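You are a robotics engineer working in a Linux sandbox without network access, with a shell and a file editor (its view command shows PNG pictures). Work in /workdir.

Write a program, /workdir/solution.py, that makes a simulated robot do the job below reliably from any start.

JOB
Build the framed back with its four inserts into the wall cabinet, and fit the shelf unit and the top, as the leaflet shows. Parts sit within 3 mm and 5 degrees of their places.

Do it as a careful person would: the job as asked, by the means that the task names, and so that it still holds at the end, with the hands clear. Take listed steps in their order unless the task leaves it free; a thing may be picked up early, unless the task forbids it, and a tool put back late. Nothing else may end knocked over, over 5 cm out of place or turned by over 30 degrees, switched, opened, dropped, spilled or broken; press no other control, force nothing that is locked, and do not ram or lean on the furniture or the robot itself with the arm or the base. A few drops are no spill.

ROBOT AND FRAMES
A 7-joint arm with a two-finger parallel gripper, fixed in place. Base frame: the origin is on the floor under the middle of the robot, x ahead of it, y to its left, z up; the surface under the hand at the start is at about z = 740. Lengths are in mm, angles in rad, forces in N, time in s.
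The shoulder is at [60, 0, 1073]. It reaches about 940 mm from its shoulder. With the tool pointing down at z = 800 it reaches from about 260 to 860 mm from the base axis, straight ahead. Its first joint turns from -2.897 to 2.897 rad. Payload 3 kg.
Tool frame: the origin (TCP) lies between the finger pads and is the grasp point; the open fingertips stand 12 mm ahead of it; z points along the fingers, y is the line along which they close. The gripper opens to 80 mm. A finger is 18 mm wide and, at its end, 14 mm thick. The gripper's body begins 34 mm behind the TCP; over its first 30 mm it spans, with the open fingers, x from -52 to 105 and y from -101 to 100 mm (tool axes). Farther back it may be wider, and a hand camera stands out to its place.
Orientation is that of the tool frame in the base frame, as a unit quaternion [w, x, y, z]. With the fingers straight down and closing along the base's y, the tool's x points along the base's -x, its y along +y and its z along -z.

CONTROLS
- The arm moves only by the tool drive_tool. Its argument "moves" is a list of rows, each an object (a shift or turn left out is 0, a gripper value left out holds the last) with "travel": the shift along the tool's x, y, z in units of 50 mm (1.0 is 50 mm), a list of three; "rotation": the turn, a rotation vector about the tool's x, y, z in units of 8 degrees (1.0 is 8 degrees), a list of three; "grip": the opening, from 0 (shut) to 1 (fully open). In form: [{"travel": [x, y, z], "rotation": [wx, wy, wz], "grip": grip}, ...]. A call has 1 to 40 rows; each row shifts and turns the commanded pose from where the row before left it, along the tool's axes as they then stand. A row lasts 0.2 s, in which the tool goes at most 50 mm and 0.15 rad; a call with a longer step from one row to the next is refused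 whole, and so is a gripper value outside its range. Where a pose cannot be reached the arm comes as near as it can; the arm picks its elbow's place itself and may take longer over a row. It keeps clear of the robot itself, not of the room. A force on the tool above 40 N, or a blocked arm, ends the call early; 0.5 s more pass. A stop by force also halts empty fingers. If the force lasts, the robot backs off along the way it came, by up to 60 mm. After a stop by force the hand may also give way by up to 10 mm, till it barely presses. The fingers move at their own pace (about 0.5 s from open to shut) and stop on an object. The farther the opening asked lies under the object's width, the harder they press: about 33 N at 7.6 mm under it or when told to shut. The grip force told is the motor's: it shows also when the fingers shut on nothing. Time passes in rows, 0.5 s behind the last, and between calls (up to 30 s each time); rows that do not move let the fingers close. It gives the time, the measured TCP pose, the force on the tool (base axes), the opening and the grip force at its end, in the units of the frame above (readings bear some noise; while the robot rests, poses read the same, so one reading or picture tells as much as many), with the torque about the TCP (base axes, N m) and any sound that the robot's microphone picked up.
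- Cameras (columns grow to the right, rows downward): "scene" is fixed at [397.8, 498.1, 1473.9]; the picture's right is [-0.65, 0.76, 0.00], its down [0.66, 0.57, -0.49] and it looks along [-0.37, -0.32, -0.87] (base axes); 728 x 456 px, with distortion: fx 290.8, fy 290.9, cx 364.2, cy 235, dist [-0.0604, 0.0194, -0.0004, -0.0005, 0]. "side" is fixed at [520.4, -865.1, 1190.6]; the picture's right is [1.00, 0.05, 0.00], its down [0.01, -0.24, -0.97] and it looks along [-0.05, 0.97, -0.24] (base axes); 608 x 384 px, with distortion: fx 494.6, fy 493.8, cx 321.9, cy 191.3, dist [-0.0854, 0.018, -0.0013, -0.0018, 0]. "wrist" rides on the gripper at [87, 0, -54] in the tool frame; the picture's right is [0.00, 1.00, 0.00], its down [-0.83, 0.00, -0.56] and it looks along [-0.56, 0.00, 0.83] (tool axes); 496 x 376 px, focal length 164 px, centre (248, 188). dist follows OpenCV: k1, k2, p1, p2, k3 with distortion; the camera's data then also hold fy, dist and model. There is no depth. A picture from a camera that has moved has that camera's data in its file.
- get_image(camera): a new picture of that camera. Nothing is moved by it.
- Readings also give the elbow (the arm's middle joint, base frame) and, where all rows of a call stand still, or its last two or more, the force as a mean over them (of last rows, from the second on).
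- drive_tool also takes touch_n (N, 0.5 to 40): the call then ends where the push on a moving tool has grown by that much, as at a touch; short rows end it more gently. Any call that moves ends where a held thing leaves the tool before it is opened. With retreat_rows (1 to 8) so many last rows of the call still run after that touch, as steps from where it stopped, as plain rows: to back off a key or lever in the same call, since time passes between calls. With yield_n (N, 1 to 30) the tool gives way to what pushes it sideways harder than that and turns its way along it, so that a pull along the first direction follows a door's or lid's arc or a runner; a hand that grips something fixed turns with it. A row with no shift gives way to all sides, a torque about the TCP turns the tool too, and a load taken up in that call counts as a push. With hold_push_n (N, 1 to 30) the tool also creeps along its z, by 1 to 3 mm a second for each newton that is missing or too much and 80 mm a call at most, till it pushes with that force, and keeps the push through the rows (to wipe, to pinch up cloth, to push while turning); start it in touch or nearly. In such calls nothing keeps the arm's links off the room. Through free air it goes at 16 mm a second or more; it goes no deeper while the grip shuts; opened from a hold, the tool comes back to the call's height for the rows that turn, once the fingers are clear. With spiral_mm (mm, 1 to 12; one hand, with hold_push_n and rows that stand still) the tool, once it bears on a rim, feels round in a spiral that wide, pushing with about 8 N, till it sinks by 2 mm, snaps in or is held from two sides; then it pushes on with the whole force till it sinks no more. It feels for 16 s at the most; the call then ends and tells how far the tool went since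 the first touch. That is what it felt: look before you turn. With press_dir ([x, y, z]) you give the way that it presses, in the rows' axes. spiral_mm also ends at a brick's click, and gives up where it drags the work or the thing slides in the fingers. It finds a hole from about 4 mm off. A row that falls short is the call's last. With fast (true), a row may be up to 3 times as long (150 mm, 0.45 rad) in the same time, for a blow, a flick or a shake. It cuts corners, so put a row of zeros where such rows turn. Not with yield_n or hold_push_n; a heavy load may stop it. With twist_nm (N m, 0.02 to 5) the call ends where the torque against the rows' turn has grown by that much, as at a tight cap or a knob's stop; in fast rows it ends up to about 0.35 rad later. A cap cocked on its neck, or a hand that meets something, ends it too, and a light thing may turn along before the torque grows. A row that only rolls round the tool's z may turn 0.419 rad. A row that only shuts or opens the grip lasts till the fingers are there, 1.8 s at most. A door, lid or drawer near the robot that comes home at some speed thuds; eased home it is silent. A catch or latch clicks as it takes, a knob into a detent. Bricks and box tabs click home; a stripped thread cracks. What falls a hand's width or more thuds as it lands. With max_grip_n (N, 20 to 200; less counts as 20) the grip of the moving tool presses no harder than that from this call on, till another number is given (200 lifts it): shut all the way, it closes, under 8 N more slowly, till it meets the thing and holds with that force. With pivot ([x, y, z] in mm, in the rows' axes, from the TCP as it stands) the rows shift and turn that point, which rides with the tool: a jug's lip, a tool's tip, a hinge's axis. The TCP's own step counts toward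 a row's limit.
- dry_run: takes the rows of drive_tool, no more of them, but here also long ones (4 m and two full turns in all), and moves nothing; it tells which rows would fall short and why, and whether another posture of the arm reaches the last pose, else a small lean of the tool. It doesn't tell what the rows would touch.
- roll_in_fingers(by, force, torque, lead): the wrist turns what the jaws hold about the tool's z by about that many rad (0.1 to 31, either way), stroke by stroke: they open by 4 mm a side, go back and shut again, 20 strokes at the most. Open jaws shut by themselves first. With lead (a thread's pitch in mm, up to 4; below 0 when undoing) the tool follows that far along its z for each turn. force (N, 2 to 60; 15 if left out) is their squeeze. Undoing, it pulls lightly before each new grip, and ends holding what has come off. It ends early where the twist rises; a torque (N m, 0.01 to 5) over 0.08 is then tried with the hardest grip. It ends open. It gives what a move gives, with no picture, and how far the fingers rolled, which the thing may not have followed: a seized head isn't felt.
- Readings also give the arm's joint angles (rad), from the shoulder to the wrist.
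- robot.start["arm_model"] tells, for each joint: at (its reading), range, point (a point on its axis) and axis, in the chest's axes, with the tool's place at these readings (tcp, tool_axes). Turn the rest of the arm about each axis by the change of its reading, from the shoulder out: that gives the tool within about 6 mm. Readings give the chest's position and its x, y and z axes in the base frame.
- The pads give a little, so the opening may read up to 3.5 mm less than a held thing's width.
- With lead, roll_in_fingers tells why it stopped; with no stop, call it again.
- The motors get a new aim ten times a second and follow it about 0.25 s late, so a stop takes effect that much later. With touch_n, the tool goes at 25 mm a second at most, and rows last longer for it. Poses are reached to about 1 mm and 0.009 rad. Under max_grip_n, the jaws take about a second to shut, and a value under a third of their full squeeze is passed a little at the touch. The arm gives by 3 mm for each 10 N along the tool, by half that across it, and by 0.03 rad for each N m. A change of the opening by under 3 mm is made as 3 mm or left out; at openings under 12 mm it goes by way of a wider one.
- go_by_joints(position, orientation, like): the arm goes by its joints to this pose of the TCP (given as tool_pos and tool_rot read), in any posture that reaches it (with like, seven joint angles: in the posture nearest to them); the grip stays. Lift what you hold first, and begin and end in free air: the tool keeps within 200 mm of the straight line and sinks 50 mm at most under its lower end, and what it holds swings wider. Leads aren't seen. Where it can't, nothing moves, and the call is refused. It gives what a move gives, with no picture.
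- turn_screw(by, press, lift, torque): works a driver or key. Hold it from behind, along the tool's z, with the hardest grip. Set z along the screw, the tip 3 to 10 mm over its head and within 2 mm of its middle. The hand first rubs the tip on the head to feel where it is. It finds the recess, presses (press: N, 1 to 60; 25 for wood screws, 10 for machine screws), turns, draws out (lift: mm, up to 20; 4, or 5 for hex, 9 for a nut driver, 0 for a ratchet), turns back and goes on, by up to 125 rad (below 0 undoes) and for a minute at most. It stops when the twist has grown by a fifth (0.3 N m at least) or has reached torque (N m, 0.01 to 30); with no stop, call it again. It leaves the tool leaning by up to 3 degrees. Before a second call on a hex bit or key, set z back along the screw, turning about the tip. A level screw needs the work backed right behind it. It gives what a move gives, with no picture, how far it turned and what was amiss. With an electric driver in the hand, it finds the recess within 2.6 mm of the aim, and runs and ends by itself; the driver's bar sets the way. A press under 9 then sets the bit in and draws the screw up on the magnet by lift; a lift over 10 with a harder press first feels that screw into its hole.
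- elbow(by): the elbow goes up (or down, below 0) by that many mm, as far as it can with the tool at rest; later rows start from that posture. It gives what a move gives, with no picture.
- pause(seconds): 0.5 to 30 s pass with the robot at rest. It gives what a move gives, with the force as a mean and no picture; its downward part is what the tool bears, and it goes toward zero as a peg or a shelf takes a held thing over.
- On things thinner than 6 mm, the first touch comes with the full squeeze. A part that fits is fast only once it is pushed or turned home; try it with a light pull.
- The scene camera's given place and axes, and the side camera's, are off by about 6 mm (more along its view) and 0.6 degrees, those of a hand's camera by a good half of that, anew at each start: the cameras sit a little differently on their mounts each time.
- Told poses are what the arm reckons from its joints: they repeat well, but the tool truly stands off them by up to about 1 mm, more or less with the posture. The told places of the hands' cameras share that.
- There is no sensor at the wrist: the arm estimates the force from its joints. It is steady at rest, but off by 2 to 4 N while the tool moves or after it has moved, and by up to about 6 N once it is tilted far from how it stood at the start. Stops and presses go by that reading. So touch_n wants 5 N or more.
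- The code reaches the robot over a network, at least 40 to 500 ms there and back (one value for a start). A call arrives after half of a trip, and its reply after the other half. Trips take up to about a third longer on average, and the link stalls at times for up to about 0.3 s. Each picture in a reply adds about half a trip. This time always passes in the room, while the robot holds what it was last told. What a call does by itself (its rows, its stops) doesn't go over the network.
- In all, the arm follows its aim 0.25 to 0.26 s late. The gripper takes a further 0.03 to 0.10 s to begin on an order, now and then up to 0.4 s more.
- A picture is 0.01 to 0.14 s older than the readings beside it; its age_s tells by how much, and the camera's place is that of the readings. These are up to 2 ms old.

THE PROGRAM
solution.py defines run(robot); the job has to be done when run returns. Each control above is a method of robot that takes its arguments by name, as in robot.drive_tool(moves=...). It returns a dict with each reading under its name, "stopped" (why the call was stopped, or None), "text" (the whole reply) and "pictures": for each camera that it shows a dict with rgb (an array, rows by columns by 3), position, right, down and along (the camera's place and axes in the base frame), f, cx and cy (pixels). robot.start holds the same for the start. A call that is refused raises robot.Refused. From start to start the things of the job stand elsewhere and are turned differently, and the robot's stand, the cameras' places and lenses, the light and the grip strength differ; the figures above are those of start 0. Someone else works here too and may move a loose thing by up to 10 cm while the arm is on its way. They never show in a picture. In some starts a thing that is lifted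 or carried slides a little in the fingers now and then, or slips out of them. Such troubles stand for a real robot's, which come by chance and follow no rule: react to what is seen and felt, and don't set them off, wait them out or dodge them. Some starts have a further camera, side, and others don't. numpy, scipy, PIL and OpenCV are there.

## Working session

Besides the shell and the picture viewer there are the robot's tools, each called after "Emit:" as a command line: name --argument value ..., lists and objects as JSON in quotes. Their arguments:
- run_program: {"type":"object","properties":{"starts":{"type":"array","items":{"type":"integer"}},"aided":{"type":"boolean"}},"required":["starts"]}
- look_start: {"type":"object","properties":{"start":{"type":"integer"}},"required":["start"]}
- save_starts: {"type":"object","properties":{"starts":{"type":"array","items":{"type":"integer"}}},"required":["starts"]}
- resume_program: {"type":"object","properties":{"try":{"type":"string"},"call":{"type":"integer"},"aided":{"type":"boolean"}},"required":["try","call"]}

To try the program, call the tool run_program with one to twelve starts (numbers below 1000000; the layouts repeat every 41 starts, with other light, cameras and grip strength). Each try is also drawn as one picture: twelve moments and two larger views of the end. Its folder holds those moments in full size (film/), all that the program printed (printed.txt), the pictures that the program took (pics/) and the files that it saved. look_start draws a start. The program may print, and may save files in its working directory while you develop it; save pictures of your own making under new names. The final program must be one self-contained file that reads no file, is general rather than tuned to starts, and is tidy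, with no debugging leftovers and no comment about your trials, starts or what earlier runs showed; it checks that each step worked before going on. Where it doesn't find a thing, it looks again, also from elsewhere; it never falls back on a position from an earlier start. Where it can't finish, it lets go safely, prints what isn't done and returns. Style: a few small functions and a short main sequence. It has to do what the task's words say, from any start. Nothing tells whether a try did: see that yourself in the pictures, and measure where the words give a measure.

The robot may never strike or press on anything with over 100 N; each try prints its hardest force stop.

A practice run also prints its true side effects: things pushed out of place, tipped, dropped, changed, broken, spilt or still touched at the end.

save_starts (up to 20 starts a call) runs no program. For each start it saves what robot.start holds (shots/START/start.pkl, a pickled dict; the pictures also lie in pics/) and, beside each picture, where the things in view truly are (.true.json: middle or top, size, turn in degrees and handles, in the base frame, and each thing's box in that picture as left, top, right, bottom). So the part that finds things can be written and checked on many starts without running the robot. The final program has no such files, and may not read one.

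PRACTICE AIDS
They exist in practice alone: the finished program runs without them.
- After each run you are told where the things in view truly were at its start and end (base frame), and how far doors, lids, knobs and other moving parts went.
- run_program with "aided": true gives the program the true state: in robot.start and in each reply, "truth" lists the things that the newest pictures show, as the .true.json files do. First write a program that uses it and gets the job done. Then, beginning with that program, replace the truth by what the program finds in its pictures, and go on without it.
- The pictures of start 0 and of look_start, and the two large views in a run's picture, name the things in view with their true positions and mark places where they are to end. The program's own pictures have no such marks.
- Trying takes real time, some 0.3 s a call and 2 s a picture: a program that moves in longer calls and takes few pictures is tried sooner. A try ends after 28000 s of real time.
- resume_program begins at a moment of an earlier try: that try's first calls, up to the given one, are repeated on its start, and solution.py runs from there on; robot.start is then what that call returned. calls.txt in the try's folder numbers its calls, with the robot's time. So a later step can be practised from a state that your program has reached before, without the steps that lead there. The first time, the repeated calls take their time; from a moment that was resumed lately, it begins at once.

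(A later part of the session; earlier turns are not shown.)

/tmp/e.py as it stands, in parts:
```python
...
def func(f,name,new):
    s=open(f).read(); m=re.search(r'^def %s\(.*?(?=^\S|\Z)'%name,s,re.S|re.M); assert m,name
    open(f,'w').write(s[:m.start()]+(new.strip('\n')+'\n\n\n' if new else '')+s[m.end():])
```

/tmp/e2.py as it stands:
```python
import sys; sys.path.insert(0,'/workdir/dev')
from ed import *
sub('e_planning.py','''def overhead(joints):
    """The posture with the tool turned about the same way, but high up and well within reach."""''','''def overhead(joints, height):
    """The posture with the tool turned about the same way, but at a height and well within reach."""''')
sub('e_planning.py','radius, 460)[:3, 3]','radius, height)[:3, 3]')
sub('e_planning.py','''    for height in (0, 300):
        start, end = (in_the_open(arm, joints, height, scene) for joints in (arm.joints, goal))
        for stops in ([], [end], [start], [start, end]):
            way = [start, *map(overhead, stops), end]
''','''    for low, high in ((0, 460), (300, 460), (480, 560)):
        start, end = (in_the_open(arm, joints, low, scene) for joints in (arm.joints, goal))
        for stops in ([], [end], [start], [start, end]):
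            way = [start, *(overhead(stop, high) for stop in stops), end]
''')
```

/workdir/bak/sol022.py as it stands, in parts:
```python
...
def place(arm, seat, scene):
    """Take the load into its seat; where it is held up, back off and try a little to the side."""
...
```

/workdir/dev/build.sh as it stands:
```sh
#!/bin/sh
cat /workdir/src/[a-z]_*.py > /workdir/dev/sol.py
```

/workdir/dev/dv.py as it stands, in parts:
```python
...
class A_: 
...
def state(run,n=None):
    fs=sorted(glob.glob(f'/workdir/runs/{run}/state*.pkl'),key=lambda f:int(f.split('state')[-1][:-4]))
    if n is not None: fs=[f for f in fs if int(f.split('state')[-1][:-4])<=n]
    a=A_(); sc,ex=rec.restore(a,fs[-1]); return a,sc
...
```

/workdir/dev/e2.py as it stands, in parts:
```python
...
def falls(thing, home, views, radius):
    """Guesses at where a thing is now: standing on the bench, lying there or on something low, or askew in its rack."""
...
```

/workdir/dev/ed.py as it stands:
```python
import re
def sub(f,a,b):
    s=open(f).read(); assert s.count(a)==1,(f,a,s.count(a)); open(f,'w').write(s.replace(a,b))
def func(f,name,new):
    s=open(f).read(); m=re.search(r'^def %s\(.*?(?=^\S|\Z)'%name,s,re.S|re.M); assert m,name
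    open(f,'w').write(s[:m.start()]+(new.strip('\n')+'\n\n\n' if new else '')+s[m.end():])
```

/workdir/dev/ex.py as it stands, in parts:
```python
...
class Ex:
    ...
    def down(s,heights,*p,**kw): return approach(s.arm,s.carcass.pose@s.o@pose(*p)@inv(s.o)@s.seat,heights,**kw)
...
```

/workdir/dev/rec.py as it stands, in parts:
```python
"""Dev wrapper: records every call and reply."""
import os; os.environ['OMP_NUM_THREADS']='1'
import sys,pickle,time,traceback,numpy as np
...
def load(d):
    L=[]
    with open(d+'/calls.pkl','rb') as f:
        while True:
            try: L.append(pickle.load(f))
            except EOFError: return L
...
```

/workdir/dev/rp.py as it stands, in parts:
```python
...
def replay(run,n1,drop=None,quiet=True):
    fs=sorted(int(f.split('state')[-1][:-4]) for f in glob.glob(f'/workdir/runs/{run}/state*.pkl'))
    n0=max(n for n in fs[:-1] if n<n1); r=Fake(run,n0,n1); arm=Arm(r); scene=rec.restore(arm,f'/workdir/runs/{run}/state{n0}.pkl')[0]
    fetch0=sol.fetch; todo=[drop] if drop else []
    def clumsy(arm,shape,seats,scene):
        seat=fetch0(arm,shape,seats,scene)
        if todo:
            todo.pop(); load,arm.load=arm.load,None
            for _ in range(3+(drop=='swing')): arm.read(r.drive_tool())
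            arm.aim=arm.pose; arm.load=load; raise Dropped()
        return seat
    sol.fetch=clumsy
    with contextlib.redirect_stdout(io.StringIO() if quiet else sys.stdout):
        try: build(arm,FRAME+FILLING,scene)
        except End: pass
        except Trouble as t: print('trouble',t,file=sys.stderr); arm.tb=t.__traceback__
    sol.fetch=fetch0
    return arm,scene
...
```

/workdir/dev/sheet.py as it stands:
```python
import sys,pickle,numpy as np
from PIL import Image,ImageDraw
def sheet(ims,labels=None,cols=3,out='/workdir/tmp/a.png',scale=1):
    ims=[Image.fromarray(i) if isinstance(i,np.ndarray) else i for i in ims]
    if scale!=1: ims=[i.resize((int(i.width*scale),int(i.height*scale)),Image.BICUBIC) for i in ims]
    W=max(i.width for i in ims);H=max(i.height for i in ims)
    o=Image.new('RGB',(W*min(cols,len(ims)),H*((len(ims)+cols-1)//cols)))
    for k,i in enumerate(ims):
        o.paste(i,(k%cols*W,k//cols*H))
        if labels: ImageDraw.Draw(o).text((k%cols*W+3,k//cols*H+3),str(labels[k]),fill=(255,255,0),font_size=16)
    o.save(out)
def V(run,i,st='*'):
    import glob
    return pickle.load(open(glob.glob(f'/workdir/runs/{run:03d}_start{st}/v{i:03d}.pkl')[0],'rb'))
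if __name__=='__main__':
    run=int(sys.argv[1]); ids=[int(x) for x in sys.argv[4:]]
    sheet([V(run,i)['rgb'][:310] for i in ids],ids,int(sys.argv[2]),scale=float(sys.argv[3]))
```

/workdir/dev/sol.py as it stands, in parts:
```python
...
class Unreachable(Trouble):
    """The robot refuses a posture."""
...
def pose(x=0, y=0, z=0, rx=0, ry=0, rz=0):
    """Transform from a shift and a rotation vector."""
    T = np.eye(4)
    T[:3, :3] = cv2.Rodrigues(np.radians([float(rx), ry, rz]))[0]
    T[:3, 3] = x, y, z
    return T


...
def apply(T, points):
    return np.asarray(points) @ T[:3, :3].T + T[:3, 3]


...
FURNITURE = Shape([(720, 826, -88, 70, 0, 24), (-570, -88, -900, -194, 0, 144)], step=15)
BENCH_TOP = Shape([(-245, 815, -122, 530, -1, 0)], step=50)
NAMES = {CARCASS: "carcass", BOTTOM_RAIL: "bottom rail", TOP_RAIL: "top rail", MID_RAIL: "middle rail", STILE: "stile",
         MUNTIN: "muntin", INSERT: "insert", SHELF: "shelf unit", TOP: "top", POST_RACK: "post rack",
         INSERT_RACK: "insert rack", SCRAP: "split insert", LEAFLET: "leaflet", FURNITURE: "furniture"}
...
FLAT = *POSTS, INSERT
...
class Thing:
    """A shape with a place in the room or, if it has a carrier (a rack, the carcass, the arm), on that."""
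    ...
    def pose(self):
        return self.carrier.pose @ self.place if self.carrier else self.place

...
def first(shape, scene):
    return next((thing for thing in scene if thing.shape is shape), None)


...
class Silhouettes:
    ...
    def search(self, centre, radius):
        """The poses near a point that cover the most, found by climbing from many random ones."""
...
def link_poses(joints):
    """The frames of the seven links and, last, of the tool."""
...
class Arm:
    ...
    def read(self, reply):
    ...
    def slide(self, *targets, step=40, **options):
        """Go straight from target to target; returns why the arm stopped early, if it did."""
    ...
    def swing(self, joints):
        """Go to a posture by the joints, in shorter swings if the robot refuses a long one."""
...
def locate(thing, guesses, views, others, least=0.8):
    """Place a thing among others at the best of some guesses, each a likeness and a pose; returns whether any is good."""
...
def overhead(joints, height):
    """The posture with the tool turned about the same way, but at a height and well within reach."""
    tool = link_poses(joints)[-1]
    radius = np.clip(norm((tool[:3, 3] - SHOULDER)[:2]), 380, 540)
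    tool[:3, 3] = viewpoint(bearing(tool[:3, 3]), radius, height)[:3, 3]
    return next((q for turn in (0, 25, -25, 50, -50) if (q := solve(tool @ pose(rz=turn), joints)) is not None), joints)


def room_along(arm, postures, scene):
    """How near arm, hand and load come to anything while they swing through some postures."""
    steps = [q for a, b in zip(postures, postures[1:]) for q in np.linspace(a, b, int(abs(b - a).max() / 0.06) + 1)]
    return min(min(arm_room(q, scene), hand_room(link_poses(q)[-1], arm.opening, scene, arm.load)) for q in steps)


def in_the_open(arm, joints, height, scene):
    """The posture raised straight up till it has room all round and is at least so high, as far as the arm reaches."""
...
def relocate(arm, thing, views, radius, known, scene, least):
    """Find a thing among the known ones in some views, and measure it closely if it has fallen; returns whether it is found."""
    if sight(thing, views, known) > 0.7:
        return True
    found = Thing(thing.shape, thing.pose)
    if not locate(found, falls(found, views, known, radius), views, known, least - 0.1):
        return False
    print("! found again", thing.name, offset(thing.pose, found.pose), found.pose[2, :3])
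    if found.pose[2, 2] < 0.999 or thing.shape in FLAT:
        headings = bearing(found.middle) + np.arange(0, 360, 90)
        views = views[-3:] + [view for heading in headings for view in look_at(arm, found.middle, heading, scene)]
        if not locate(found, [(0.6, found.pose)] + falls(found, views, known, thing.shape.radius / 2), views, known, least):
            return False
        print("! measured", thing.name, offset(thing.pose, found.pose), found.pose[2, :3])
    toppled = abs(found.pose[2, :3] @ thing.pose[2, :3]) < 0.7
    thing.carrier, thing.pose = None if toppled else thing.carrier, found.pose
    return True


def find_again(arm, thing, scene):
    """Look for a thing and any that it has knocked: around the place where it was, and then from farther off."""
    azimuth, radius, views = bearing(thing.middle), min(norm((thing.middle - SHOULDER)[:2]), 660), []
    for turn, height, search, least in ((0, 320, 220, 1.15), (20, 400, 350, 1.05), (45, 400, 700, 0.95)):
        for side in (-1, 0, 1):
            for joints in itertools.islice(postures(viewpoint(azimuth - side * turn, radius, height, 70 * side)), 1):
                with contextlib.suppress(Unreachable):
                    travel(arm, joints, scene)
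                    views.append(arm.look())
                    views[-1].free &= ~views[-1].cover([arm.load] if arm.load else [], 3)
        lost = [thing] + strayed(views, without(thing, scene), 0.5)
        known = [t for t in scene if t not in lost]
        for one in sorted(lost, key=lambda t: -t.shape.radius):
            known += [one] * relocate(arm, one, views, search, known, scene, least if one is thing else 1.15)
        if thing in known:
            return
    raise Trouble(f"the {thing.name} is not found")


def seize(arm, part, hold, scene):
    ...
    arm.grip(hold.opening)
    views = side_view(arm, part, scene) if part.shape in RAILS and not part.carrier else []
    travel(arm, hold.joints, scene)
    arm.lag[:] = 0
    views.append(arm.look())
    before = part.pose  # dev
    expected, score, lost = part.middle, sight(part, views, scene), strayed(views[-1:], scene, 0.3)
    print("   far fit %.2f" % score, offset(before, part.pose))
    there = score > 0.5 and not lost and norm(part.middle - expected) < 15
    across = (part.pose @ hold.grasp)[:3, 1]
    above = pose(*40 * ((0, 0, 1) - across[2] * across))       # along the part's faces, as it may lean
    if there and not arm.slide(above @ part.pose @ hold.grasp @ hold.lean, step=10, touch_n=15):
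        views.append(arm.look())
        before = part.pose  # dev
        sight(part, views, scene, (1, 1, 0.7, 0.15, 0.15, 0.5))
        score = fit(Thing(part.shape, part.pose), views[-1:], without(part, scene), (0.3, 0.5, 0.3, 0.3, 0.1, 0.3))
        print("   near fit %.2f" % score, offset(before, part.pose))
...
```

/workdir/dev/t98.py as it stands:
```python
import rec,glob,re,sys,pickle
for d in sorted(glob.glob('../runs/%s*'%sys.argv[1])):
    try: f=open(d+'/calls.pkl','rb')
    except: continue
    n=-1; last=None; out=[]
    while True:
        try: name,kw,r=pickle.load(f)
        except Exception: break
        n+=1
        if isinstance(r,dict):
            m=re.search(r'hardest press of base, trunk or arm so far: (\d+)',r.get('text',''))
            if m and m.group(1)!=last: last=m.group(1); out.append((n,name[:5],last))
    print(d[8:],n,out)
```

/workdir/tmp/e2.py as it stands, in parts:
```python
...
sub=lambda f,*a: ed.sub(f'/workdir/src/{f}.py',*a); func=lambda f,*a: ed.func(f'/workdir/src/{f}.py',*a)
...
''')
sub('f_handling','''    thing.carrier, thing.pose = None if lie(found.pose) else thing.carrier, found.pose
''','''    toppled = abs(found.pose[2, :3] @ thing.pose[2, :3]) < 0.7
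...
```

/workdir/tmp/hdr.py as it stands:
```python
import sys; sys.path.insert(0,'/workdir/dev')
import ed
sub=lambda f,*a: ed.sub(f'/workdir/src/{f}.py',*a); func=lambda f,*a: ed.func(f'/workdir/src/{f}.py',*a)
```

View /workdir/tmp/a.png

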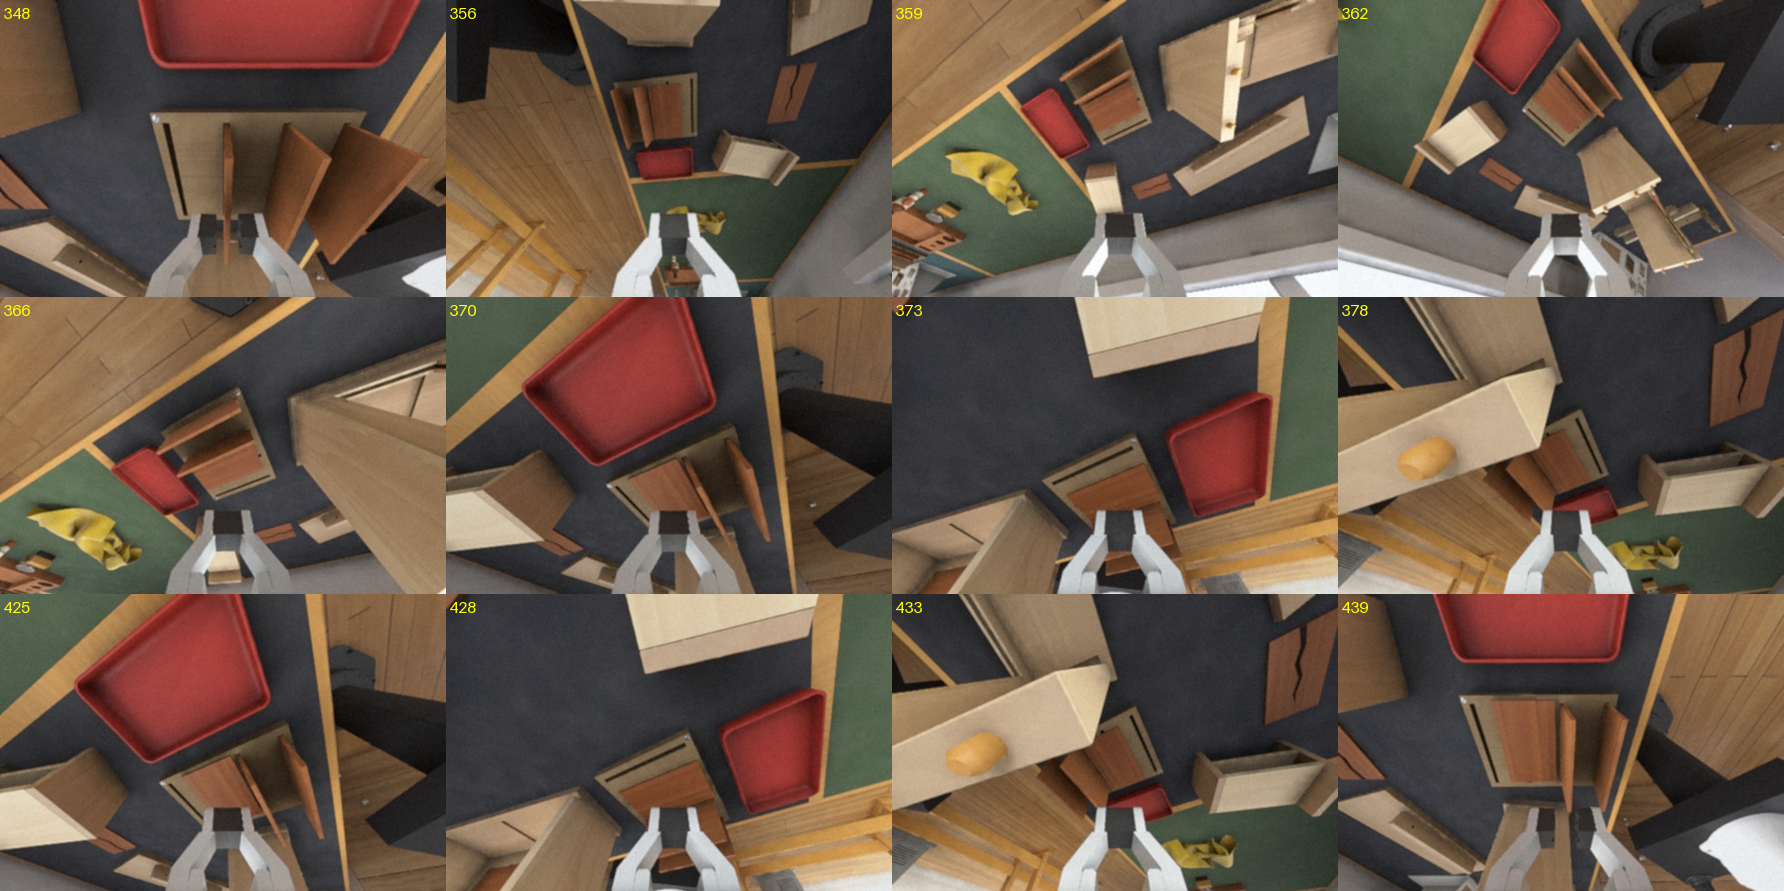

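```bash
cd /workdir; cat > dev/t100.py <<'E'
import glob,re
for d in sorted(glob.glob('/workdir/runs/0[2-9]*')):
    try: L=open(d+'/log.txt').read().split('\n')
    except: continue
    end=[l for l in L if l.startswith('Not done') or l.startswith('! end') or l.startswith('! stopped')]
    for i,l in enumerate(L):
        if l.startswith('! dropped') and not any('practice drop' in x for x in L[max(0,i-8):i]):
            g=max(j for j in range(i) if 'gripped' in L[j]) if any('gripped' in x for x in L[:i]) else i
            calls=[x.split()[1] for x in L[g:i] if re.match(r' *#\d+',x)]
            nxt=next((x for x in L[i:] if x.startswith('STEP') or x.startswith('Not done') or x.startswith('! end')),'?')
            print(d[14:],re.sub(' +',' ',l[10:]),len(calls),calls[-1:],'->',nxt[:40])
E
python dev/t100.py
```

```text
024_start46 stile at [ 83.53 651.42 918.75] home [ 83.77 651.97 828.25] 2 ['drive'] -> Not done, as the stile is not found. Sti
025_start127 insert at [622.51 309.84 866.92] home [623.46 309.5 777.01] 2 ['drive'] -> Not done, as the insert is not found. St
028_start194 bottom rail at [ 465.96 361.37 1125.04] home [349.64 474.22 755.16] 5 ['go_by'] -> Not done, as the bottom rail is not foun
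028_start54 stile at [331.2 616.21 918.71] home [332.12 616.32 828.63] 2 ['drive'] -> Not done, as the stile is not found. Sti
028_start64 insert at [588.26 132.42 866.53] home [587.97 133.02 776.93] 3 ['go_by'] -> Not done, as the insert is not found. St
030_start194 shelf unit at [817.21 250.32 803.66] home [815.89 250.29 787.65] 2 ['drive'] -> STEP 3 muntin
030_start3 bottom rail at [385.95 439.16 843.74] home [385.96 438.67 753.53] 2 ['drive'] -> STEP 1 stile
030_start3 middle rail at [351.5 461.94 882.69] home [350.57 462.38 752.79] 1 ['drive'] -> STEP 3 muntin
030_start64 bottom rail at [ 509.14 408.54 1001. ] home [629.34 529.06 754.49] 3 ['go_by'] -> STEP 1 stile
031_start5 shelf unit at [644.26 279.07 878.34] home [644.19 279.37 788.01] 2 ['drive'] -> STEP 3 insert
032_start6 insert at [532.6 561.66 863.3 ] home [658.66 273.47 777.22] 9 ['drive'] -> STEP 1 muntin
032_start7 insert at [424.5 280.53 863.76] home [623.71 168.54 780.15] 9 ['drive'] -> STEP 2 middle
032_start7 middle rail at [ 54.44 759.5 843.69] home [312.64 590.95 756.87] 9 ['drive'] -> ?
033_start220 top at [ 531.54 402.9 1048.72] home [598.93 426.72 758.67] 3 ['go_by'] -> ! end
033_start223 bottom rail at [439.01 409.21 780.87] home [307.44 574.68 754.75] 8 ['drive'] -> STEP 1 stile
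035_start259 insert at [693.52 96.96 868.35] home [694.12 97.86 778.05] 2 ['drive'] -> STEP 11 top rail
035_start276 shelf unit at [807.85 244.2 929.51] home [816.99 251.25 788.24] 3 ['go_by'] -> STEP 8 muntin
035_start281 middle rail at [444.92 596.94 778.8 ] home [444.49 597.18 754. ] 1 ['drive'] -> STEP 7 shelf unit
036_start290 middle rail at [350.42 462.18 844.34] home [350.95 462.25 754.14] 2 ['drive'] -> Not done, as the middle rail is not foun
036_start290 middle rail at [658.95 60.95 961.9 ] home [659.15 61.52 872.32] 2 ['drive'] -> Not done, as the middle rail is not foun
036_start299 top at [491.64 480.62 976.67] home [522.87 504.81 758.43] 3 ['go_by'] -> ! end
036_start313 stile at [ 414.57 343.35 1102.69] home [263.07 619.2 827.71] 5 ['go_by'] -> STEP 2 stile
036_start319 bottom rail at [207.18 357.95 925.01] home [-32.97 503.62 755.25] 9 ['drive'] -> STEP 1 stile
037_start337 top rail at [164.85 586.98 925.7 ] home [159.32 565.74 753.92] 3 ['go_by'] -> Not done, as the arm was stopped: the fo
037_start337 top rail at [155.18 581.22 834.85] home [154.89 581.31 745.05] 2 ['drive'] -> Not done, as the arm was stopped: the fo
037_start355 stile at [263.84 760.7 858.64] home [263.45 760.82 829.14] 1 ['drive'] -> STEP 2 stile
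037_start357 insert at [ 549.34 245.18 1152.78] home [658.69 204.16 778.38] 4 ['go_by'] -> STEP 10 insert
037_start359 insert at [ 455.57 255.04 1038.53] home [517.42 133.18 776.52] 4 ['go_by'] -> STEP 6 middle rail
037_start361 insert at [566.48 139.59 907.33] home [552.99 97.79 776.87] 3 ['go_by'] -> STEP 11 top rail
037_start361 insert at [632.62 88.37 843.63] home [633.59 87.98 761.14] 2 ['drive'] -> STEP 11 top rail
041_start378 middle rail at [179.38 533.64 790.34] home [178.53 534.94 753.25] 2 ['drive'] -> STEP 7 shelf unit
041_start388 top at [628.88 462.81 847.75] home [629.95 462.3 757.44] 2 ['drive'] -> ! end
041_start396 insert at [658.54 274.13 867.37] home [658.66 274.66 777.07] 2 ['drive'] -> STEP 6 middle rail
041_start406 stile at [419.45 702.25 919.4 ] home [418.99 702.05 829.59] 2 ['drive'] -> Not done, as the hand cannot get at the 
042_start410 insert at [587.82 62.06 866.04] home [587.75 62.29 776.34] 3 ['go_by'] -> STEP 10 insert
042_start410 insert at [564.95 35.32 914.47] home [552.55 26.5 775.91] 3 ['go_by'] -> Not done, as the insert is not found. St
042_start412 insert at [ 566.84 225.79 1151.44] home [693.63 168.26 778.64] 4 ['go_by'] -> STEP 10 insert
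042_start413 bottom rail at [405.54 199.67 913.13] home [386.18 438.94 754.28] 10 ['drive'] -> STEP 1 stile
042_start413 bottom rail at [381.35 168.8 837.08] home [381.39 170.16 746.48] 2 ['drive'] -> STEP 1 stile
042_start413 stile at [224.3 509.73 918.24] home [224.95 510.78 827.64] 2 ['drive'] -> STEP 3 muntin
042_start420 insert at [552.61 168.91 866.69] home [553.08 168.85 776.76] 2 ['drive'] -> Not done, as the insert cannot be picked
042_start422 bottom rail at [ 144.92 721.55 1155.72] home [148.43 721.86 744.57] 5 ['go_by'] -> Not done, as the bottom rail is not foun
042_start424 insert at [588.38 274.78 867.13] home [588.17 274.56 776.95] 2 ['drive'] -> STEP 6 middle rail
042_start424 shelf unit at [780.93 272.7 815.43] home [781.28 273.39 787.44] 1 ['drive'] -> STEP 8 muntin
```

```bash
cd /workdir/dev; python t98.py 04[12]; cd ..; grep -n "above 40\|force on the tool went\|backed off" runs/04[12]*/log.txt | cut -c1-260 | head -20
```

```text
041_start373 692 []
041_start378 646 []
041_start382 660 []
041_start388 634 []
041_start393 637 []
041_start396 828 []
041_start398 141 []
041_start399 706 []
041_start400 623 []
041_start402 635 []
041_start404 663 []
041_start406 176 []
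042_start410 659 []
042_start411 1258 []
042_start412 1328 []
042_start413 1193 []
042_start415 827 []
042_start416 742 []
042_start417 110 []
042_start418 977 []
042_start420 1096 []
042_start421 741 []
042_start422 383 []
042_start424 594 []
```

```bash
cd /workdir; grep -h "stopped" runs/04[12]*/log.txt | sed 's/.*stopped/stopped/; s/[0-9.]\+/N/g' | cut -c1-110 | sort | uniq -c | sort -rn | head; python - <<'E'
import re,glob
for f in sorted(glob.glob('/workdir/runs/04[12]*/log.txt')):
    L=open(f).read().split('\n'); step=''
    for i,l in enumerate(L):
        if l.startswith('STEP'): step=l
        m=re.search(r'F=\[([^]]*)\]',l)
        if m:
            F=[float(x) for x in m.group(1).split(',')]
            if sum(x*x for x in F)**.5>24 or ('stopped' in l and 'changed' not in l and 'left the tool' not in l): print(f[14:26],step,re.sub(' +',' ',l)[:260])
E
```

```text
    223 stopped in row N: the force on the tool changed by as much a
     10 stopped in row N: the held thing left the tool; the commande
      2 stopped in row N: the force on the tool passed its limit at 
      2 stopped in row N: the force on the tool changed by as much 
042_start415 STEP 6 middle rail  #504 drive t=837.2 p=[225.8, 641.2, 765.1] F=[-1.7, 0.0, 1.0] T=[0.1, -0.14, 0.21] w=11.6 stopped in row 1: the force on the tool passed its limit at 
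042_start424 STEP 0 bottom rail  #92 drive t=169.0 p=[214.5, 556.9, 764.1] F=[-0.1, -1.2, 0.2] T=[0.02, 0.08, -0.03] w=11.8 stopped in row 1: the force on the tool passed its limit at 
```

```bash
cd /workdir; grep -n -B14 -A8 "#504 drive" runs/042_start415/log.txt | cut -c1-200; grep -n -B14 -A8 "#92 drive" runs/042_start424/log.txt | cut -c1-200
```

```text
802-  #492 drive t=819.8 p=[258.3, 574.1, 924.2] F=[-1.1, 0.1, 1.0] T=[0.0, -0.12, 0.09] w=17.2 
803-  #494 picture
804-   travel 31 2 [80, 40]
805-  #495 drive t=822.8 p=[257.9, 574.2, 1004.2] F=[-1.2, 0.0, 0.4] T=[-0.06, -0.23, 0.06] w=17.2 
806-  #496 go_by t=825.8 p=[225.8, 641.3, 895.1] F=[-0.3, -0.3, 0.6] T=[0.18, -0.07, 0.03] w=17.2 
807-  #497 drive t=828.2 p=[225.8, 641.5, 854.6] F=[0.8, -1.4, 1.3] T=[0.17, 0.07, 0.24] w=17.2 
808-  #499 picture
809-   slid 0 34.5 34.5
810-   watch [('carcass', 0.67), ('top rail', 0.98), ('middle rail', 0.82)]
811-   far fit 0.84 [-0.05 -0.02 -0.34  0.01  0.   -0.11]
812-  #500 drive t=832.5 p=[225.8, 641.4, 804.6] F=[-0.9, -1.6, 1.2] T=[0.19, -0.11, 0.13] w=17.2 
813-  #502 picture
814-   near fit 0.80 [ 0.04 -0.13 -0.12  0.02 -0.04  0.03]
815-  #503 drive t=836.3 p=[225.7, 641.1, 764.6] F=[-0.9, 0.3, 1.6] T=[0.0, -0.16, 0.19] w=17.2 
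816:  #504 drive t=837.2 p=[225.8, 641.2, 765.1] F=[-1.7, 0.0, 1.0] T=[0.1, -0.14, 0.21] w=11.6 stopped in row 1: the force on the tool passed its limit at 
817-  #505 drive t=838.0 p=[225.9, 641.2, 765.1] F=[-1.8, 0.0, 1.3] T=[0.1, -0.16, 0.23] w=11.6 
818-   gripped 11.6 [ 0.44  0.01 -0.47  0.01 -0.01 -0.08]
819-  #506 drive t=839.8 p=[225.7, 641.0, 794.8] F=[-1.4, 1.6, 0.7] T=[-0.05, -0.11, 0.19] w=11.6 
820-  #507 drive t=840.9 p=[225.8, 640.9, 855.0] F=[-0.9, -0.2, 0.1] T=[0.06, -0.05, 0.11] w=11.6 
821-   travel 30 3 [40, 0]
822-  #508 drive t=842.2 p=[225.3, 640.9, 895.0] F=[-0.2, 0.5, -0.4] T=[-0.04, -0.16, 0.1] w=11.6 
823-  #509 go_by t=844.0 p=[323.5, 569.5, 1084.4] F=[-1.0, 0.2, -1.3] T=[-0.08, -0.11, 0.07] w=11.6 
824-  #510 go_by t=845.8 p=[380.2, 416.8, 1200.3] F=[-0.6, 0.0, 2.2] T=[-0.24, -0.01, 0.2] w=11.6 
121-  #80 go_by t=150.4 p=[298.0, 537.2, 1004.5] F=[1.0, 0.7, 0.2] T=[-0.13, 0.21, -0.06] w=16.8 
122-  #82 picture
123-   travel 33 3 [0, 80]
124-  #83 go_by t=154.5 p=[203.6, 520.6, 1200.1] F=[-0.7, 0.3, -1.1] T=[-0.15, 0.08, -0.12] w=16.8 
125-  #84 go_by t=156.2 p=[215.0, 557.2, 934.5] F=[1.1, -0.1, 0.1] T=[-0.07, 0.23, -0.07] w=16.8 
126-  #85 drive t=160.0 p=[214.9, 557.2, 854.1] F=[0.5, -1.4, -0.8] T=[0.12, 0.11, -0.1] w=16.8 
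127-  #87 picture
128-   slid 0 18.5 18.5
129-   watch [('carcass', 0.94), ('middle rail', 0.97), ('top rail', 0.97), ('bottom rail', 0.97)]
130-   far fit 0.96 [ 0.09 -0.24 -0.64  0.04  0.06  0.25]
131-  #88 drive t=164.3 p=[214.4, 557.0, 804.2] F=[0.8, -0.2, -1.2] T=[0.01, 0.15, -0.07] w=16.8 
132-  #90 picture
133-   near fit 0.92 [ 0.05 -0.11 -0.05  0.05  0.02 -0.04]
134-  #91 drive t=168.2 p=[214.6, 557.1, 763.7] F=[0.3, -1.3, 0.9] T=[0.13, 0.12, -0.07] w=16.8 
135:  #92 drive t=169.0 p=[214.5, 556.9, 764.1] F=[-0.1, -1.2, 0.2] T=[0.02, 0.08, -0.03] w=11.8 stopped in row 1: the force on the tool passed its limit at 
136-  #93 drive t=169.8 p=[214.6, 557.0, 764.1] F=[0.0, -1.3, 0.1] T=[0.05, 0.1, -0.03] w=11.8 
137-   gripped 11.8 [ 0.19  0.22 -0.28  0.23 -0.18 -0.04]
138-  #94 drive t=171.6 p=[214.5, 556.7, 794.6] F=[2.0, -0.8, 0.9] T=[-0.1, 0.24, -0.15] w=11.8 
139-  #95 drive t=172.6 p=[215.0, 556.4, 854.0] F=[1.1, -1.2, -0.9] T=[0.07, 0.22, -0.03] w=11.8 
140-   travel 31 3 [140, 0]
141-  #96 drive t=174.9 p=[215.2, 555.7, 994.2] F=[-0.1, 1.5, -1.5] T=[-0.24, 0.24, -0.14] w=11.8 
142-  #97 go_by t=176.7 p=[305.7, 514.7, 1097.0] F=[0.6, 0.5, 0.0] T=[-0.09, 0.21, -0.13] w=11.8 
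143-  #98 go_by t=178.6 p=[370.9, 441.5, 1199.9] F=[-1.0, -0.5, -2.0] T=[0.06, 0.09, -0.13] w=11.8 
```

```bash
cd /workdir/dev; cat > t101.py <<'E'
from dv import *
import collections
rows=[]
for d in sorted(glob.glob('/workdir/runs/041*')):
    run=d.split('/')[-1]
    a,sc=state(run); B=inv(first(FURNITURE,sc).pose)
    L=open(d+'/log.txt').read().split('\n'); calls=rec.load(d)
    import re
    step=None; held=False; q=None; out=collections.defaultdict(list)
    for l in L:
        if l.startswith('STEP'): step=l[5:]
        if 'gripped' in l: held=True
        m=re.match(r' *#(\d+) (\w+)',l)
        if m:
            n=int(m.group(1)); r=calls[n][2]
            if m.group(2)=='picture': held=False
            if isinstance(r,dict) and 'joint angles' in r:
                q1=np.array(r['joint angles'])
                if held and q is not None:
                    for qq in np.linspace(q,q1,8):
                        p=apply(B,link_poses(qq)[-1][:3,3]); out[step].append((min(*(p-BENCH_TOP.low)[:2],*(BENCH_TOP.high-p)[:2]),p[2]))
                q=q1
    print(run[4:],' '.join('%s:%d/%d'%(k.split()[0],np.min(np.array(v)[:,0]),np.max(np.array(v)[:,1])) for k,v in out.items()))
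E
python t101.py
```

```text
start373 0:-22/460 1:98/416 2:-7/460 3:-17/460 4:92/459 5:99/459 6:80/460 7:99/460 8:40/459 9:81/459 10:38/459 11:77/461 12:111/459
start378 0:36/316 1:95/401 2:92/459 3:94/461 4:102/461 5:114/461 6:111/460 7:177/462 8:40/461 9:88/461 10:37/461 11:82/461 12:234/322
start382 0:57/459 1:114/401 2:6/461 3:53/459 4:-17/460 5:-22/460 6:2/460 7:18/460 8:41/459 9:-30/459 10:-43/459 11:39/460 12:243/323
start388 0:47/292 1:69/461 2:67/461 3:68/460 4:67/461 5:69/461 6:76/462 7:120/347 8:39/461 9:55/461 10:38/461 11:48/461 12:198/322
start393 0:-40/460 1:129/415 2:147/403 3:93/459 4:137/460 5:136/460 6:70/460 7:87/347 8:39/459 9:87/461 10:37/461 11:44/460 12:11/460
start396 0:23/459 1:97/415 2:-19/459 3:59/460 4:28/460 5:16/460 6:57/459 7:59/459 8:40/459 9:14/460 10:13/460
start398 0:105/460 1:82/460 2:148/402
start399 0:-7/460 1:109/460 2:56/460 3:41/459 4:43/460 5:34/461 6:107/460 7:74/460 8:41/461 9:27/460 10:14/460 11:107/459 12:75/459
start400 0:60/461 1:90/404 2:73/460 3:82/461 4:78/462 5:34/460 6:91/461 7:130/461 8:40/460 9:78/462 10:86/461 11:65/460 12:208/324
start402 0:0/460 1:154/461 2:77/460 3:94/461 4:174/305 5:89/461 6:96/461 7:106/349 8:40/460 9:86/459 10:36/460 11:111/459 12:38/460
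start404 0:24/460 1:59/402 2:33/460 3:17/460 4:-1/459 5:40/460 6:48/460 7:79/351 8:40/458 9:-36/460 10:32/459 11:23/459 12:57/460
start406 0:-59/459 1:90/320
```

```bash
cd /workdir; (cat tmp/hdr.py; cat <<'E'
func('e_planning','travel','''def choose_route(arm, goal, scene):
    """The postures to swing through on the way to a goal: the lowest route that has ample room, else the one with the most."""
    room, route = 5, None
    for low, high in ((0, 0), (180, 0), (240, 0), (300, 0), (360, 0), (420, 0), (0, 460), (300, 460), (480, 560)):
        start, end = (in_the_open(arm, joints, low, scene) for joints in (arm.joints, goal))
        for stops in ([], [end], [start], [start, end])[:4 if high else 1]:
            way = [start, *(overhead(stop, high) for stop in stops), end]
            if (here := room_along(arm, way, scene)) > 26:
                return way
            room, route = max((room, route), (here, way), key=lambda option: option[0])
    return route


def travel(arm, goal, scene):
    """Go to a posture: straight up out of a narrow place, by the joints through free air, and straight down."""
    route = choose_route(arm, goal, scene)
    print("   travel", route and round(room_along(arm, route, scene)), route and len(route), route and [round((link_poses(a)[-1] - link_poses(b)[-1])[2, 3]) for a, b in ((route[0], arm.joints), (route[-1], goal))])
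    if not route or (route[0] is not arm.joints and arm.slide(link_poses(route[0])[-1], step=20)):
        raise Unreachable("the arm finds no free way")
    for start, end in zip(route, route[1:]):    # the robot may take a way of its own on a long swing, which a load cannot afford
        for joints in np.linspace(start, end, 2 + int(abs(end - start).max() / 0.8) * bool(arm.load))[1:]:
            arm.swing(joints)
    if route[-1] is not goal and arm.slide(link_poses(goal)[-1], step=20, touch_n=15):
        raise Unreachable("the hand meets something on its way down")
''')
E
) > tmp/e2.py; python3 tmp/e2.py; cp dev/sol.py tmp/sol_old.py; dev/build.sh; cat > dev/t102.py <<'E'
# collect (joints, goal, scene, load) of all travels in recorded runs, using the code that ran them
import sys,os; os.environ['OMP_NUM_THREADS']='1'
import importlib.util
spec=importlib.util.spec_from_file_location('sol','/workdir/bak/sol_run042.py'); sol=importlib.util.module_from_spec(spec); sys.modules['sol']=sol; spec.loader.exec_module(sol)
from rp import *
cases=[]; t0=sol.travel
def dump(t,scene): return (sol.NAMES[t.shape],t.pose.copy())
def hook(arm,goal,scene):
    cases.append((run,arm.joints.copy(),goal.copy(),arm.opening,arm.load and (arm.load.name,arm.load.place.copy()),[dump(t,scene) for t in scene])); t0(arm,goal,scene)
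sol.travel=hook
for run in sys.argv[2:]:
    fs=sorted(int(f.split('state')[-1][:-4]) for f in glob.glob(f'/workdir/runs/{run}/state*.pkl'))
    for n0,n1 in zip(fs,fs[1:]):
        k=len(cases)
        try: replay(run,min(n1,n0+26))
        except Exception as e: print('err',repr(e))
    print(run,len(cases),flush=True)
    pickle.dump(cases,open(sys.argv[1],'wb'))
E
cd dev; (timeout 560 python t102.py ../tmp/cases1.pkl 041_start373 041_start382 041_start393 041_start399 2>&1 | tail -8) & (timeout 560 python t102.py ../tmp/cases2.pkl 041_start404 041_start402 041_start388 041_start400 2>&1 | tail -8); wait
```

```text
041_start404 29
041_start402 58
041_start388 90
041_start400 119
041_start373 32
041_start382 61
041_start393 91
041_start399 123
```

```bash
cd /workdir/dev; cat > t103.py <<'E'
from dv import *
S={v:k for k,v in NAMES.items()}
def old_route(arm,goal,scene):
    room, route = 5, None
    for low, high in ((0, 460), (300, 460), (480, 560)):
        start, end = (in_the_open(arm, joints, low, scene) for joints in (arm.joints, goal))
        for stops in ([], [end], [start], [start, end]):
            way = [start, *(overhead(stop, high) for stop in stops), end]
            if room < 26 and (here := room_along(arm, way, scene)) > room:
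                room, route = here, way
    return route
def stats(arm,route,scene):
    B=inv(first(FURNITURE,scene).pose); P=[]
    for a,b in zip(route,route[1:]):
        for q in np.linspace(a,b,10):
            T=link_poses(q)[-1]; p=apply(B@T@arm.load.place,arm.load.shape.middle); P.append((min(*(p-BENCH_TOP.low)[:2],*(BENCH_TOP.high-p)[:2]),p[2],T[2,2]))
    P=np.array(P); return P[:,0].min(),P[:,1].max(),P[:,2].max(),sum(abs(b-a).max() for a,b in zip(route,route[1:]))
R=[]
for run,q,goal,op,load,things in pickle.load(open(sys.argv[1],'rb')):
    if not load: continue
    arm=A_(); arm.joints,arm.opening=q,op; arm.load=Thing(S[load[0]],load[1]); scene=[Thing(S[n],p) for n,p in things]
    t=time.time(); new=choose_route(arm,goal,scene); t=time.time()-t; old=old_route(arm,goal,scene)
    R.append(np.r_[stats(arm,old,scene),stats(arm,new,scene),t])
    print(run[9:],load[0][:8].ljust(8),len(old),len(new),'old %4d %4d %5.2f %.1f  new %4d %4d %5.2f %.1f  t %.1f'%tuple(R[-1]))
print(np.mean(R,0))
E
(timeout 560 python t103.py ../tmp/cases1.pkl > ../tmp/o1.txt 2>&1) & (timeout 560 python t103.py ../tmp/cases2.pkl > ../tmp/o2.txt 2>&1); wait; cat ../tmp/o1.txt; tail -1 ../tmp/o2.txt
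```

```text
373 stile    2 2 old   98  343 -0.99 1.1  new   98  343 -0.99 1.1  t 0.1
373 stile    3 2 old   65  400 -0.98 0.8  new   99  342 -0.98 0.5  t 0.1
373 muntin   3 2 old   94  440 -0.98 1.1  new   94  300 -0.98 0.7  t 0.1
373 insert   3 2 old   92  436 -1.00 3.1  new   99  294 -1.00 2.7  t 0.4
373 insert   3 2 old   99  448 -1.00 4.0  new   99  294 -1.00 3.6  t 0.3
373 middle r 3 2 old   90  455 -0.86 1.8  new  101  312 -0.86 0.9  t 0.2
373 shelf un 3 2 old  100  418 -0.99 1.5  new  135  308 -0.99 1.2  t 0.2
373 muntin   3 2 old   40  446 -1.00 1.0  new   39  299 -1.00 0.5  t 0.1
373 insert   3 2 old   81  448 -1.00 3.2  new   87  306 -1.00 2.5  t 0.3
373 insert   3 2 old   38  448 -1.00 4.0  new   38  303 -1.00 3.6  t 0.3
373 top      3 2 old  110  447 -0.89 4.2  new  242  310 -0.91 2.7  t 0.3
382 bottom r 3 2 old   32  449 -0.98 2.5  new   90  303 -0.98 1.6  t 0.2
382 stile    2 2 old  114  342 -0.98 3.5  new  114  342 -0.98 3.5  t 0.3
382 stile    3 2 old   28  399 -0.98 3.2  new  112  343 -0.98 2.6  t 0.3
382 muntin   3 2 old   53  440 -0.98 1.1  new   95  300 -0.98 0.6  t 0.1
382 insert   3 2 old  -18  436 -1.00 1.5  new  113  301 -1.00 1.2  t 0.1
382 insert   3 2 old  -23  449 -0.99 4.7  new  112  306 -1.00 3.2  t 0.4
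382 middle r 3 2 old    4  455 -0.86 1.8  new    4  273 -0.86 1.1  t 0.2
382 shelf un 3 2 old   15  420 -0.98 1.5  new  164  311 -0.98 1.1  t 0.1
382 muntin   3 2 old   41  446 -1.00 1.0  new   41  300 -1.00 0.6  t 0.1
382 insert   3 2 old  -29  448 -1.00 1.9  new   88  307 -1.00 0.9  t 0.1
382 insert   3 2 old  -42  448 -1.00 4.1  new   38  304 -1.00 3.5  t 0.4
382 top rail 3 2 old   40  456 -1.00 2.8  new   91  275 -1.00 2.0  t 0.3
382 top      2 2 old  288  310 -0.91 0.3  new  288  310 -0.91 0.3  t 0.0
393 stile    2 2 old  129  343 -0.99 1.1  new  129  343 -0.99 1.1  t 0.1
393 stile    2 2 old  147  343 -0.98 0.5  new  147  343 -0.98 0.5  t 0.0
393 muntin   3 2 old   94  439 -0.98 2.8  new   94  299 -0.98 2.4  t 0.2
393 insert   3 2 old  139  436 -0.98 2.6  new  145  294 -0.98 2.2  t 0.2
393 insert   3 2 old  135  449 -1.00 4.5  new  135  308 -1.00 3.7  t 0.4
393 middle r 3 2 old   45  449 -0.77 1.7  new  138  310 -0.77 1.4  t 0.2
393 shelf un 2 2 old   93  307 -1.00 2.4  new   93  307 -1.00 2.4  t 0.1
393 muntin   3 2 old   39  446 -1.00 1.0  new   39  301 -1.00 0.6  t 0.1
393 insert   3 2 old   88  449 -1.00 4.7  new   88  303 -1.00 3.7  t 0.3
393 insert   3 2 old   38  449 -1.00 1.6  new   38  310 -1.00 0.7  t 0.1
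393 top rail 3 2 old   18  449 -1.00 2.8  new  144  274 -1.00 2.0  t 0.3
393 top      3 2 old  -34  451 -1.00 3.5  new  -34  328 -1.00 2.6  t 0.4
399 stile    3 2 old  108  400 -0.97 3.8  new  195  343 -0.98 3.5  t 0.5
399 stile    3 2 old   56  400 -0.98 3.1  new  148  345 -0.98 2.6  t 0.4
399 muntin   3 2 old   95  440 -0.98 3.8  new   94  301 -0.98 3.5  t 0.4
399 insert   3 2 old   44  448 -0.98 4.4  new  190  296 -0.98 3.6  t 0.3
399 insert   3 2 old   34  450 -0.99 2.6  new  140  308 -1.00 1.2  t 0.2
399 middle r 3 2 old  111  449 -0.81 1.5  new  193  278 -0.81 1.1  t 0.1
399 shelf un 3 2 old   46  420 -1.00 3.8  new  146  388 -1.00 2.7  t 0.5
399 muntin   3 2 old   41  446 -1.00 2.8  new   41  301 -1.00 2.4  t 0.2
399 insert   3 2 old   28  448 -1.00 4.1  new   90  304 -1.00 3.5  t 0.3
399 insert   3 2 old   14  448 -1.00 1.4  new   41  308 -1.00 0.7  t 0.1
399 top      3 2 old   26  447 -0.91 4.2  new   27  351 -0.91 4.0  t 3.4
[ 63.04 426.75  -0.97   2.56 105.72 311.76  -0.97   2.01   0.29]
[ 68.68 420.39  -0.97   2.16  79.   307.79  -0.97   1.73   0.2 ]
```

```bash
cd /workdir; (cat tmp/hdr.py; cat <<'E'
sub('e_planning','''    for start, end in zip(route, route[1:]):    # the robot may take a way of its own on a long swing, which a load cannot afford
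        for joints in np.linspace(start, end, 2 + int(abs(end - start).max() / 0.8) * bool(arm.load))[1:]:''','''    for start, end in zip(route, route[1:]):    # in short swings, as the robot may take a way of its own on a long one
        for joints in np.linspace(start, end, 2 + int(abs(end - start).max() / 0.8))[1:]:''')
sub('f_handling','''    there = score > 0.5 and not lost''','''    there = score > (0.3 if part.shape in FLAT else 0.5) and not lost''')
sub('f_handling','''        if not locate(found, [(0.6, found.pose)] + falls(found, views, known, thing.shape.radius / 2), views, known, least):''',
'''        if not locate(found, [(0.6, found.pose)] + falls(found, views, known, thing.shape.radius / 2), views, known, least - 0.1):''')
sub('f_handling','''key=lambda t: -t.shape.radius):''','''key=lambda t: (-t.shape.radius, t is thing)):''')
E
) > tmp/e2.py; python3 tmp/e2.py; dev/build.sh; grep -h "far fit" runs/04[12]*/log.txt runs/03[5-7]*/log.txt | awk '{printf "%.1f\n", $3-0.05}' | sort | uniq -c;  grep -h "near fit" runs/04[12]*/log.txt runs/03[5-7]*/log.txt | awk '{printf "%.1f\n", $3-0.05}' | sort | uniq -c; grep -B12 "far fit 0.[0-4]" runs/04[12]*/log.txt runs/03[5-7]*/log.txt | grep "hold\|shift\|far fit 0.[0-4]" | cut -c6-130 | grep -v start420 | head -90
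```

```text
      1 -0.0
      1 -0.1
      1 0.0
      2 0.1
      9 0.2
      4 0.3
     12 0.4
      6 0.5
     26 0.6
     93 0.7
    371 0.8
    334 0.9
      3 -0.0
      1 -0.1
      2 0.4
     15 0.5
     71 0.6
    141 0.7
    310 0.8
    280 0.9
041_start396/log.txt-   hold insert 5.7 [  39.5    0.   -22.    -0.  -138.    -0. ] [0. 0. 0. 0. 0. 0.]
041_start396/log.txt:   far fit 0.28 [ 0.26  1.13  0.1   0.19  0.01 -0.01]
041_start406/log.txt-   hold stile 18.2 [  12.    0. -156.    0.   12.    0.] [0. 0. 0. 0. 0. 0.]
041_start406/log.txt:   far fit 0.05 [ 0.47  0.58  0.08 -0.01 -0.    0.02]
042_start411/log.txt-   hold muntin 0.0 [ -0.   0. -54.   0.   0.   0.] [0. 0. 0. 0. 0. 0.]
042_start411/log.txt:   far fit 0.14 [-0.26  0.22  0.44 -0.04 -0.02 -0.08]
042_start411/log.txt-   hold insert 5.7 [-39.5   0.  -47.    0.   42.    0. ] [0. 0. 0. 0. 0. 0.]
042_start411/log.txt:   far fit 0.29 [-0.04  1.42 -0.78 -0.04  0.01 -0.02]
042_start411/log.txt-   hold insert 1.2 [ -15.      0.    -46.     18.82    0.   -179.01] [0. 0. 0. 0. 0. 0.]
042_start411/log.txt:   far fit 0.29 [-0.24  0.31 -0.26 -0.07 -0.01  0.02]
042_start412/log.txt-   hold insert 6.1 [-39.5   0.  -61.    0.   42.    0. ] [0. 0. 0. 0. 0. 0.]
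042_start412/log.txt:   far fit 0.27 [-0.33 -0.75  1.96 -0.16 -0.    0.06]
042_start413/log.txt-   hold insert 5.7 [  39.5    0.   -22.    -0.  -138.    -0. ] [0. 0. 0. 0. 0. 0.]
042_start413/log.txt:   far fit 0.34 [ 0.75  0.35  1.67 -0.45 -0.01  0.09]
042_start413/log.txt-   hold insert 1.0 [ -0.   0. -46.   0.   0.   0.] [0. 0. 0. 0. 0. 0.]
042_start413/log.txt:   far fit 0.43 [ 0.05  0.52 -0.29  0.03 -0.01  0.09]
042_start418/log.txt:   far fit 0.22 [-0.38  5.63  4.75 -1.52 -0.01  0.01]
042_start422/log.txt:   far fit 0.29 [31.14 15.19 -4.45  2.11  0.01  0.07]
042_start422/log.txt:   far fit 0.10 [-77.02 -14.11   4.89   0.87  -0.03  -0.09]
035_start266/log.txt-   hold insert 0.6 [ 15.   0. -46.   0.   0.   0.] [0. 0. 0. 0. 0. 0.]
035_start266/log.txt:   far fit 0.36 [-0.38 -0.25 -0.12  0.04 -0.02  0.04]
035_start278/log.txt-   hold stile 5.3 [  12.    0. -143.    0.  -12.    0.] [0. 0. 0. 0. 0. 0.]
035_start278/log.txt:   far fit 0.03 [ 0.07 -0.2   0.01  0.03 -0.01  0.08]
035_start278/log.txt-   hold stile 5.3 [  12.    0. -143.    0.  -12.    0.] [0. 0. 0. 0. 0. 0.]
035_start278/log.txt:   far fit 0.00 [ 0.3  -0.52 -0.14  0.02 -0.01  0.07]
035_start281/log.txt-   hold top 11.0 [-75. -46. -32.   0.  12.   0.] [0. 0. 0. 0. 0. 0.]
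035_start281/log.txt:   far fit 0.44 [ 2.1  -1.64 -0.11  0.03 -0.01 -0.25]
035_start281/log.txt-   hold top 11.0 [-75. -46. -32.   0.  12.   0.] [0. 0. 0. 0. 0. 0.]
035_start281/log.txt:   far fit 0.45 [ 3.06 -0.35  0.01  0.04 -0.01 -0.2 ]
035_start281/log.txt-   hold top 11.0 [-75. -46. -32.   0.  12.   0.] [0. 0. 0. 0. 0. 0.]
035_start281/log.txt:   far fit 0.49 [ 0.24 -0.42  0.34  0.08 -0.05 -0.13]
036_start319/log.txt-   hold bottom rail 7.8 [128.     0.   -22.   -64.51  -0.   168.04] [0. 0. 0. 0. 0. 0.]
036_start319/log.txt:   far fit 0.21 [ 0.16 -7.87  0.83 -0.67  0.04  0.11]
036_start325/log.txt-   hold insert 5.7 [  39.5    0.   -22.    -0.  -138.    -0. ] [0. 0. 0. 0. 0. 0.]
036_start325/log.txt:   far fit 0.23 [ 0.31  0.17 -0.07 -0.08  0.04  0.01]
037_start361/log.txt-   hold insert 5.7 [  39.5    0.   -22.    -0.  -138.    -0. ] [0. 0. 0. 0. 0. 0.]
037_start361/log.txt:   far fit 0.24 [-0.29  0.03  0.15 -0.   -0.01  0.11]
037_start361/log.txt-   hold insert 0.8 [ 15.   0. -46.   0.   0.   0.] [0. 0. 0. 0. 0. 0.]
037_start361/log.txt:   far fit 0.37 [ 0.1   0.36  0.14  0.01 -0.01  0.04]
```

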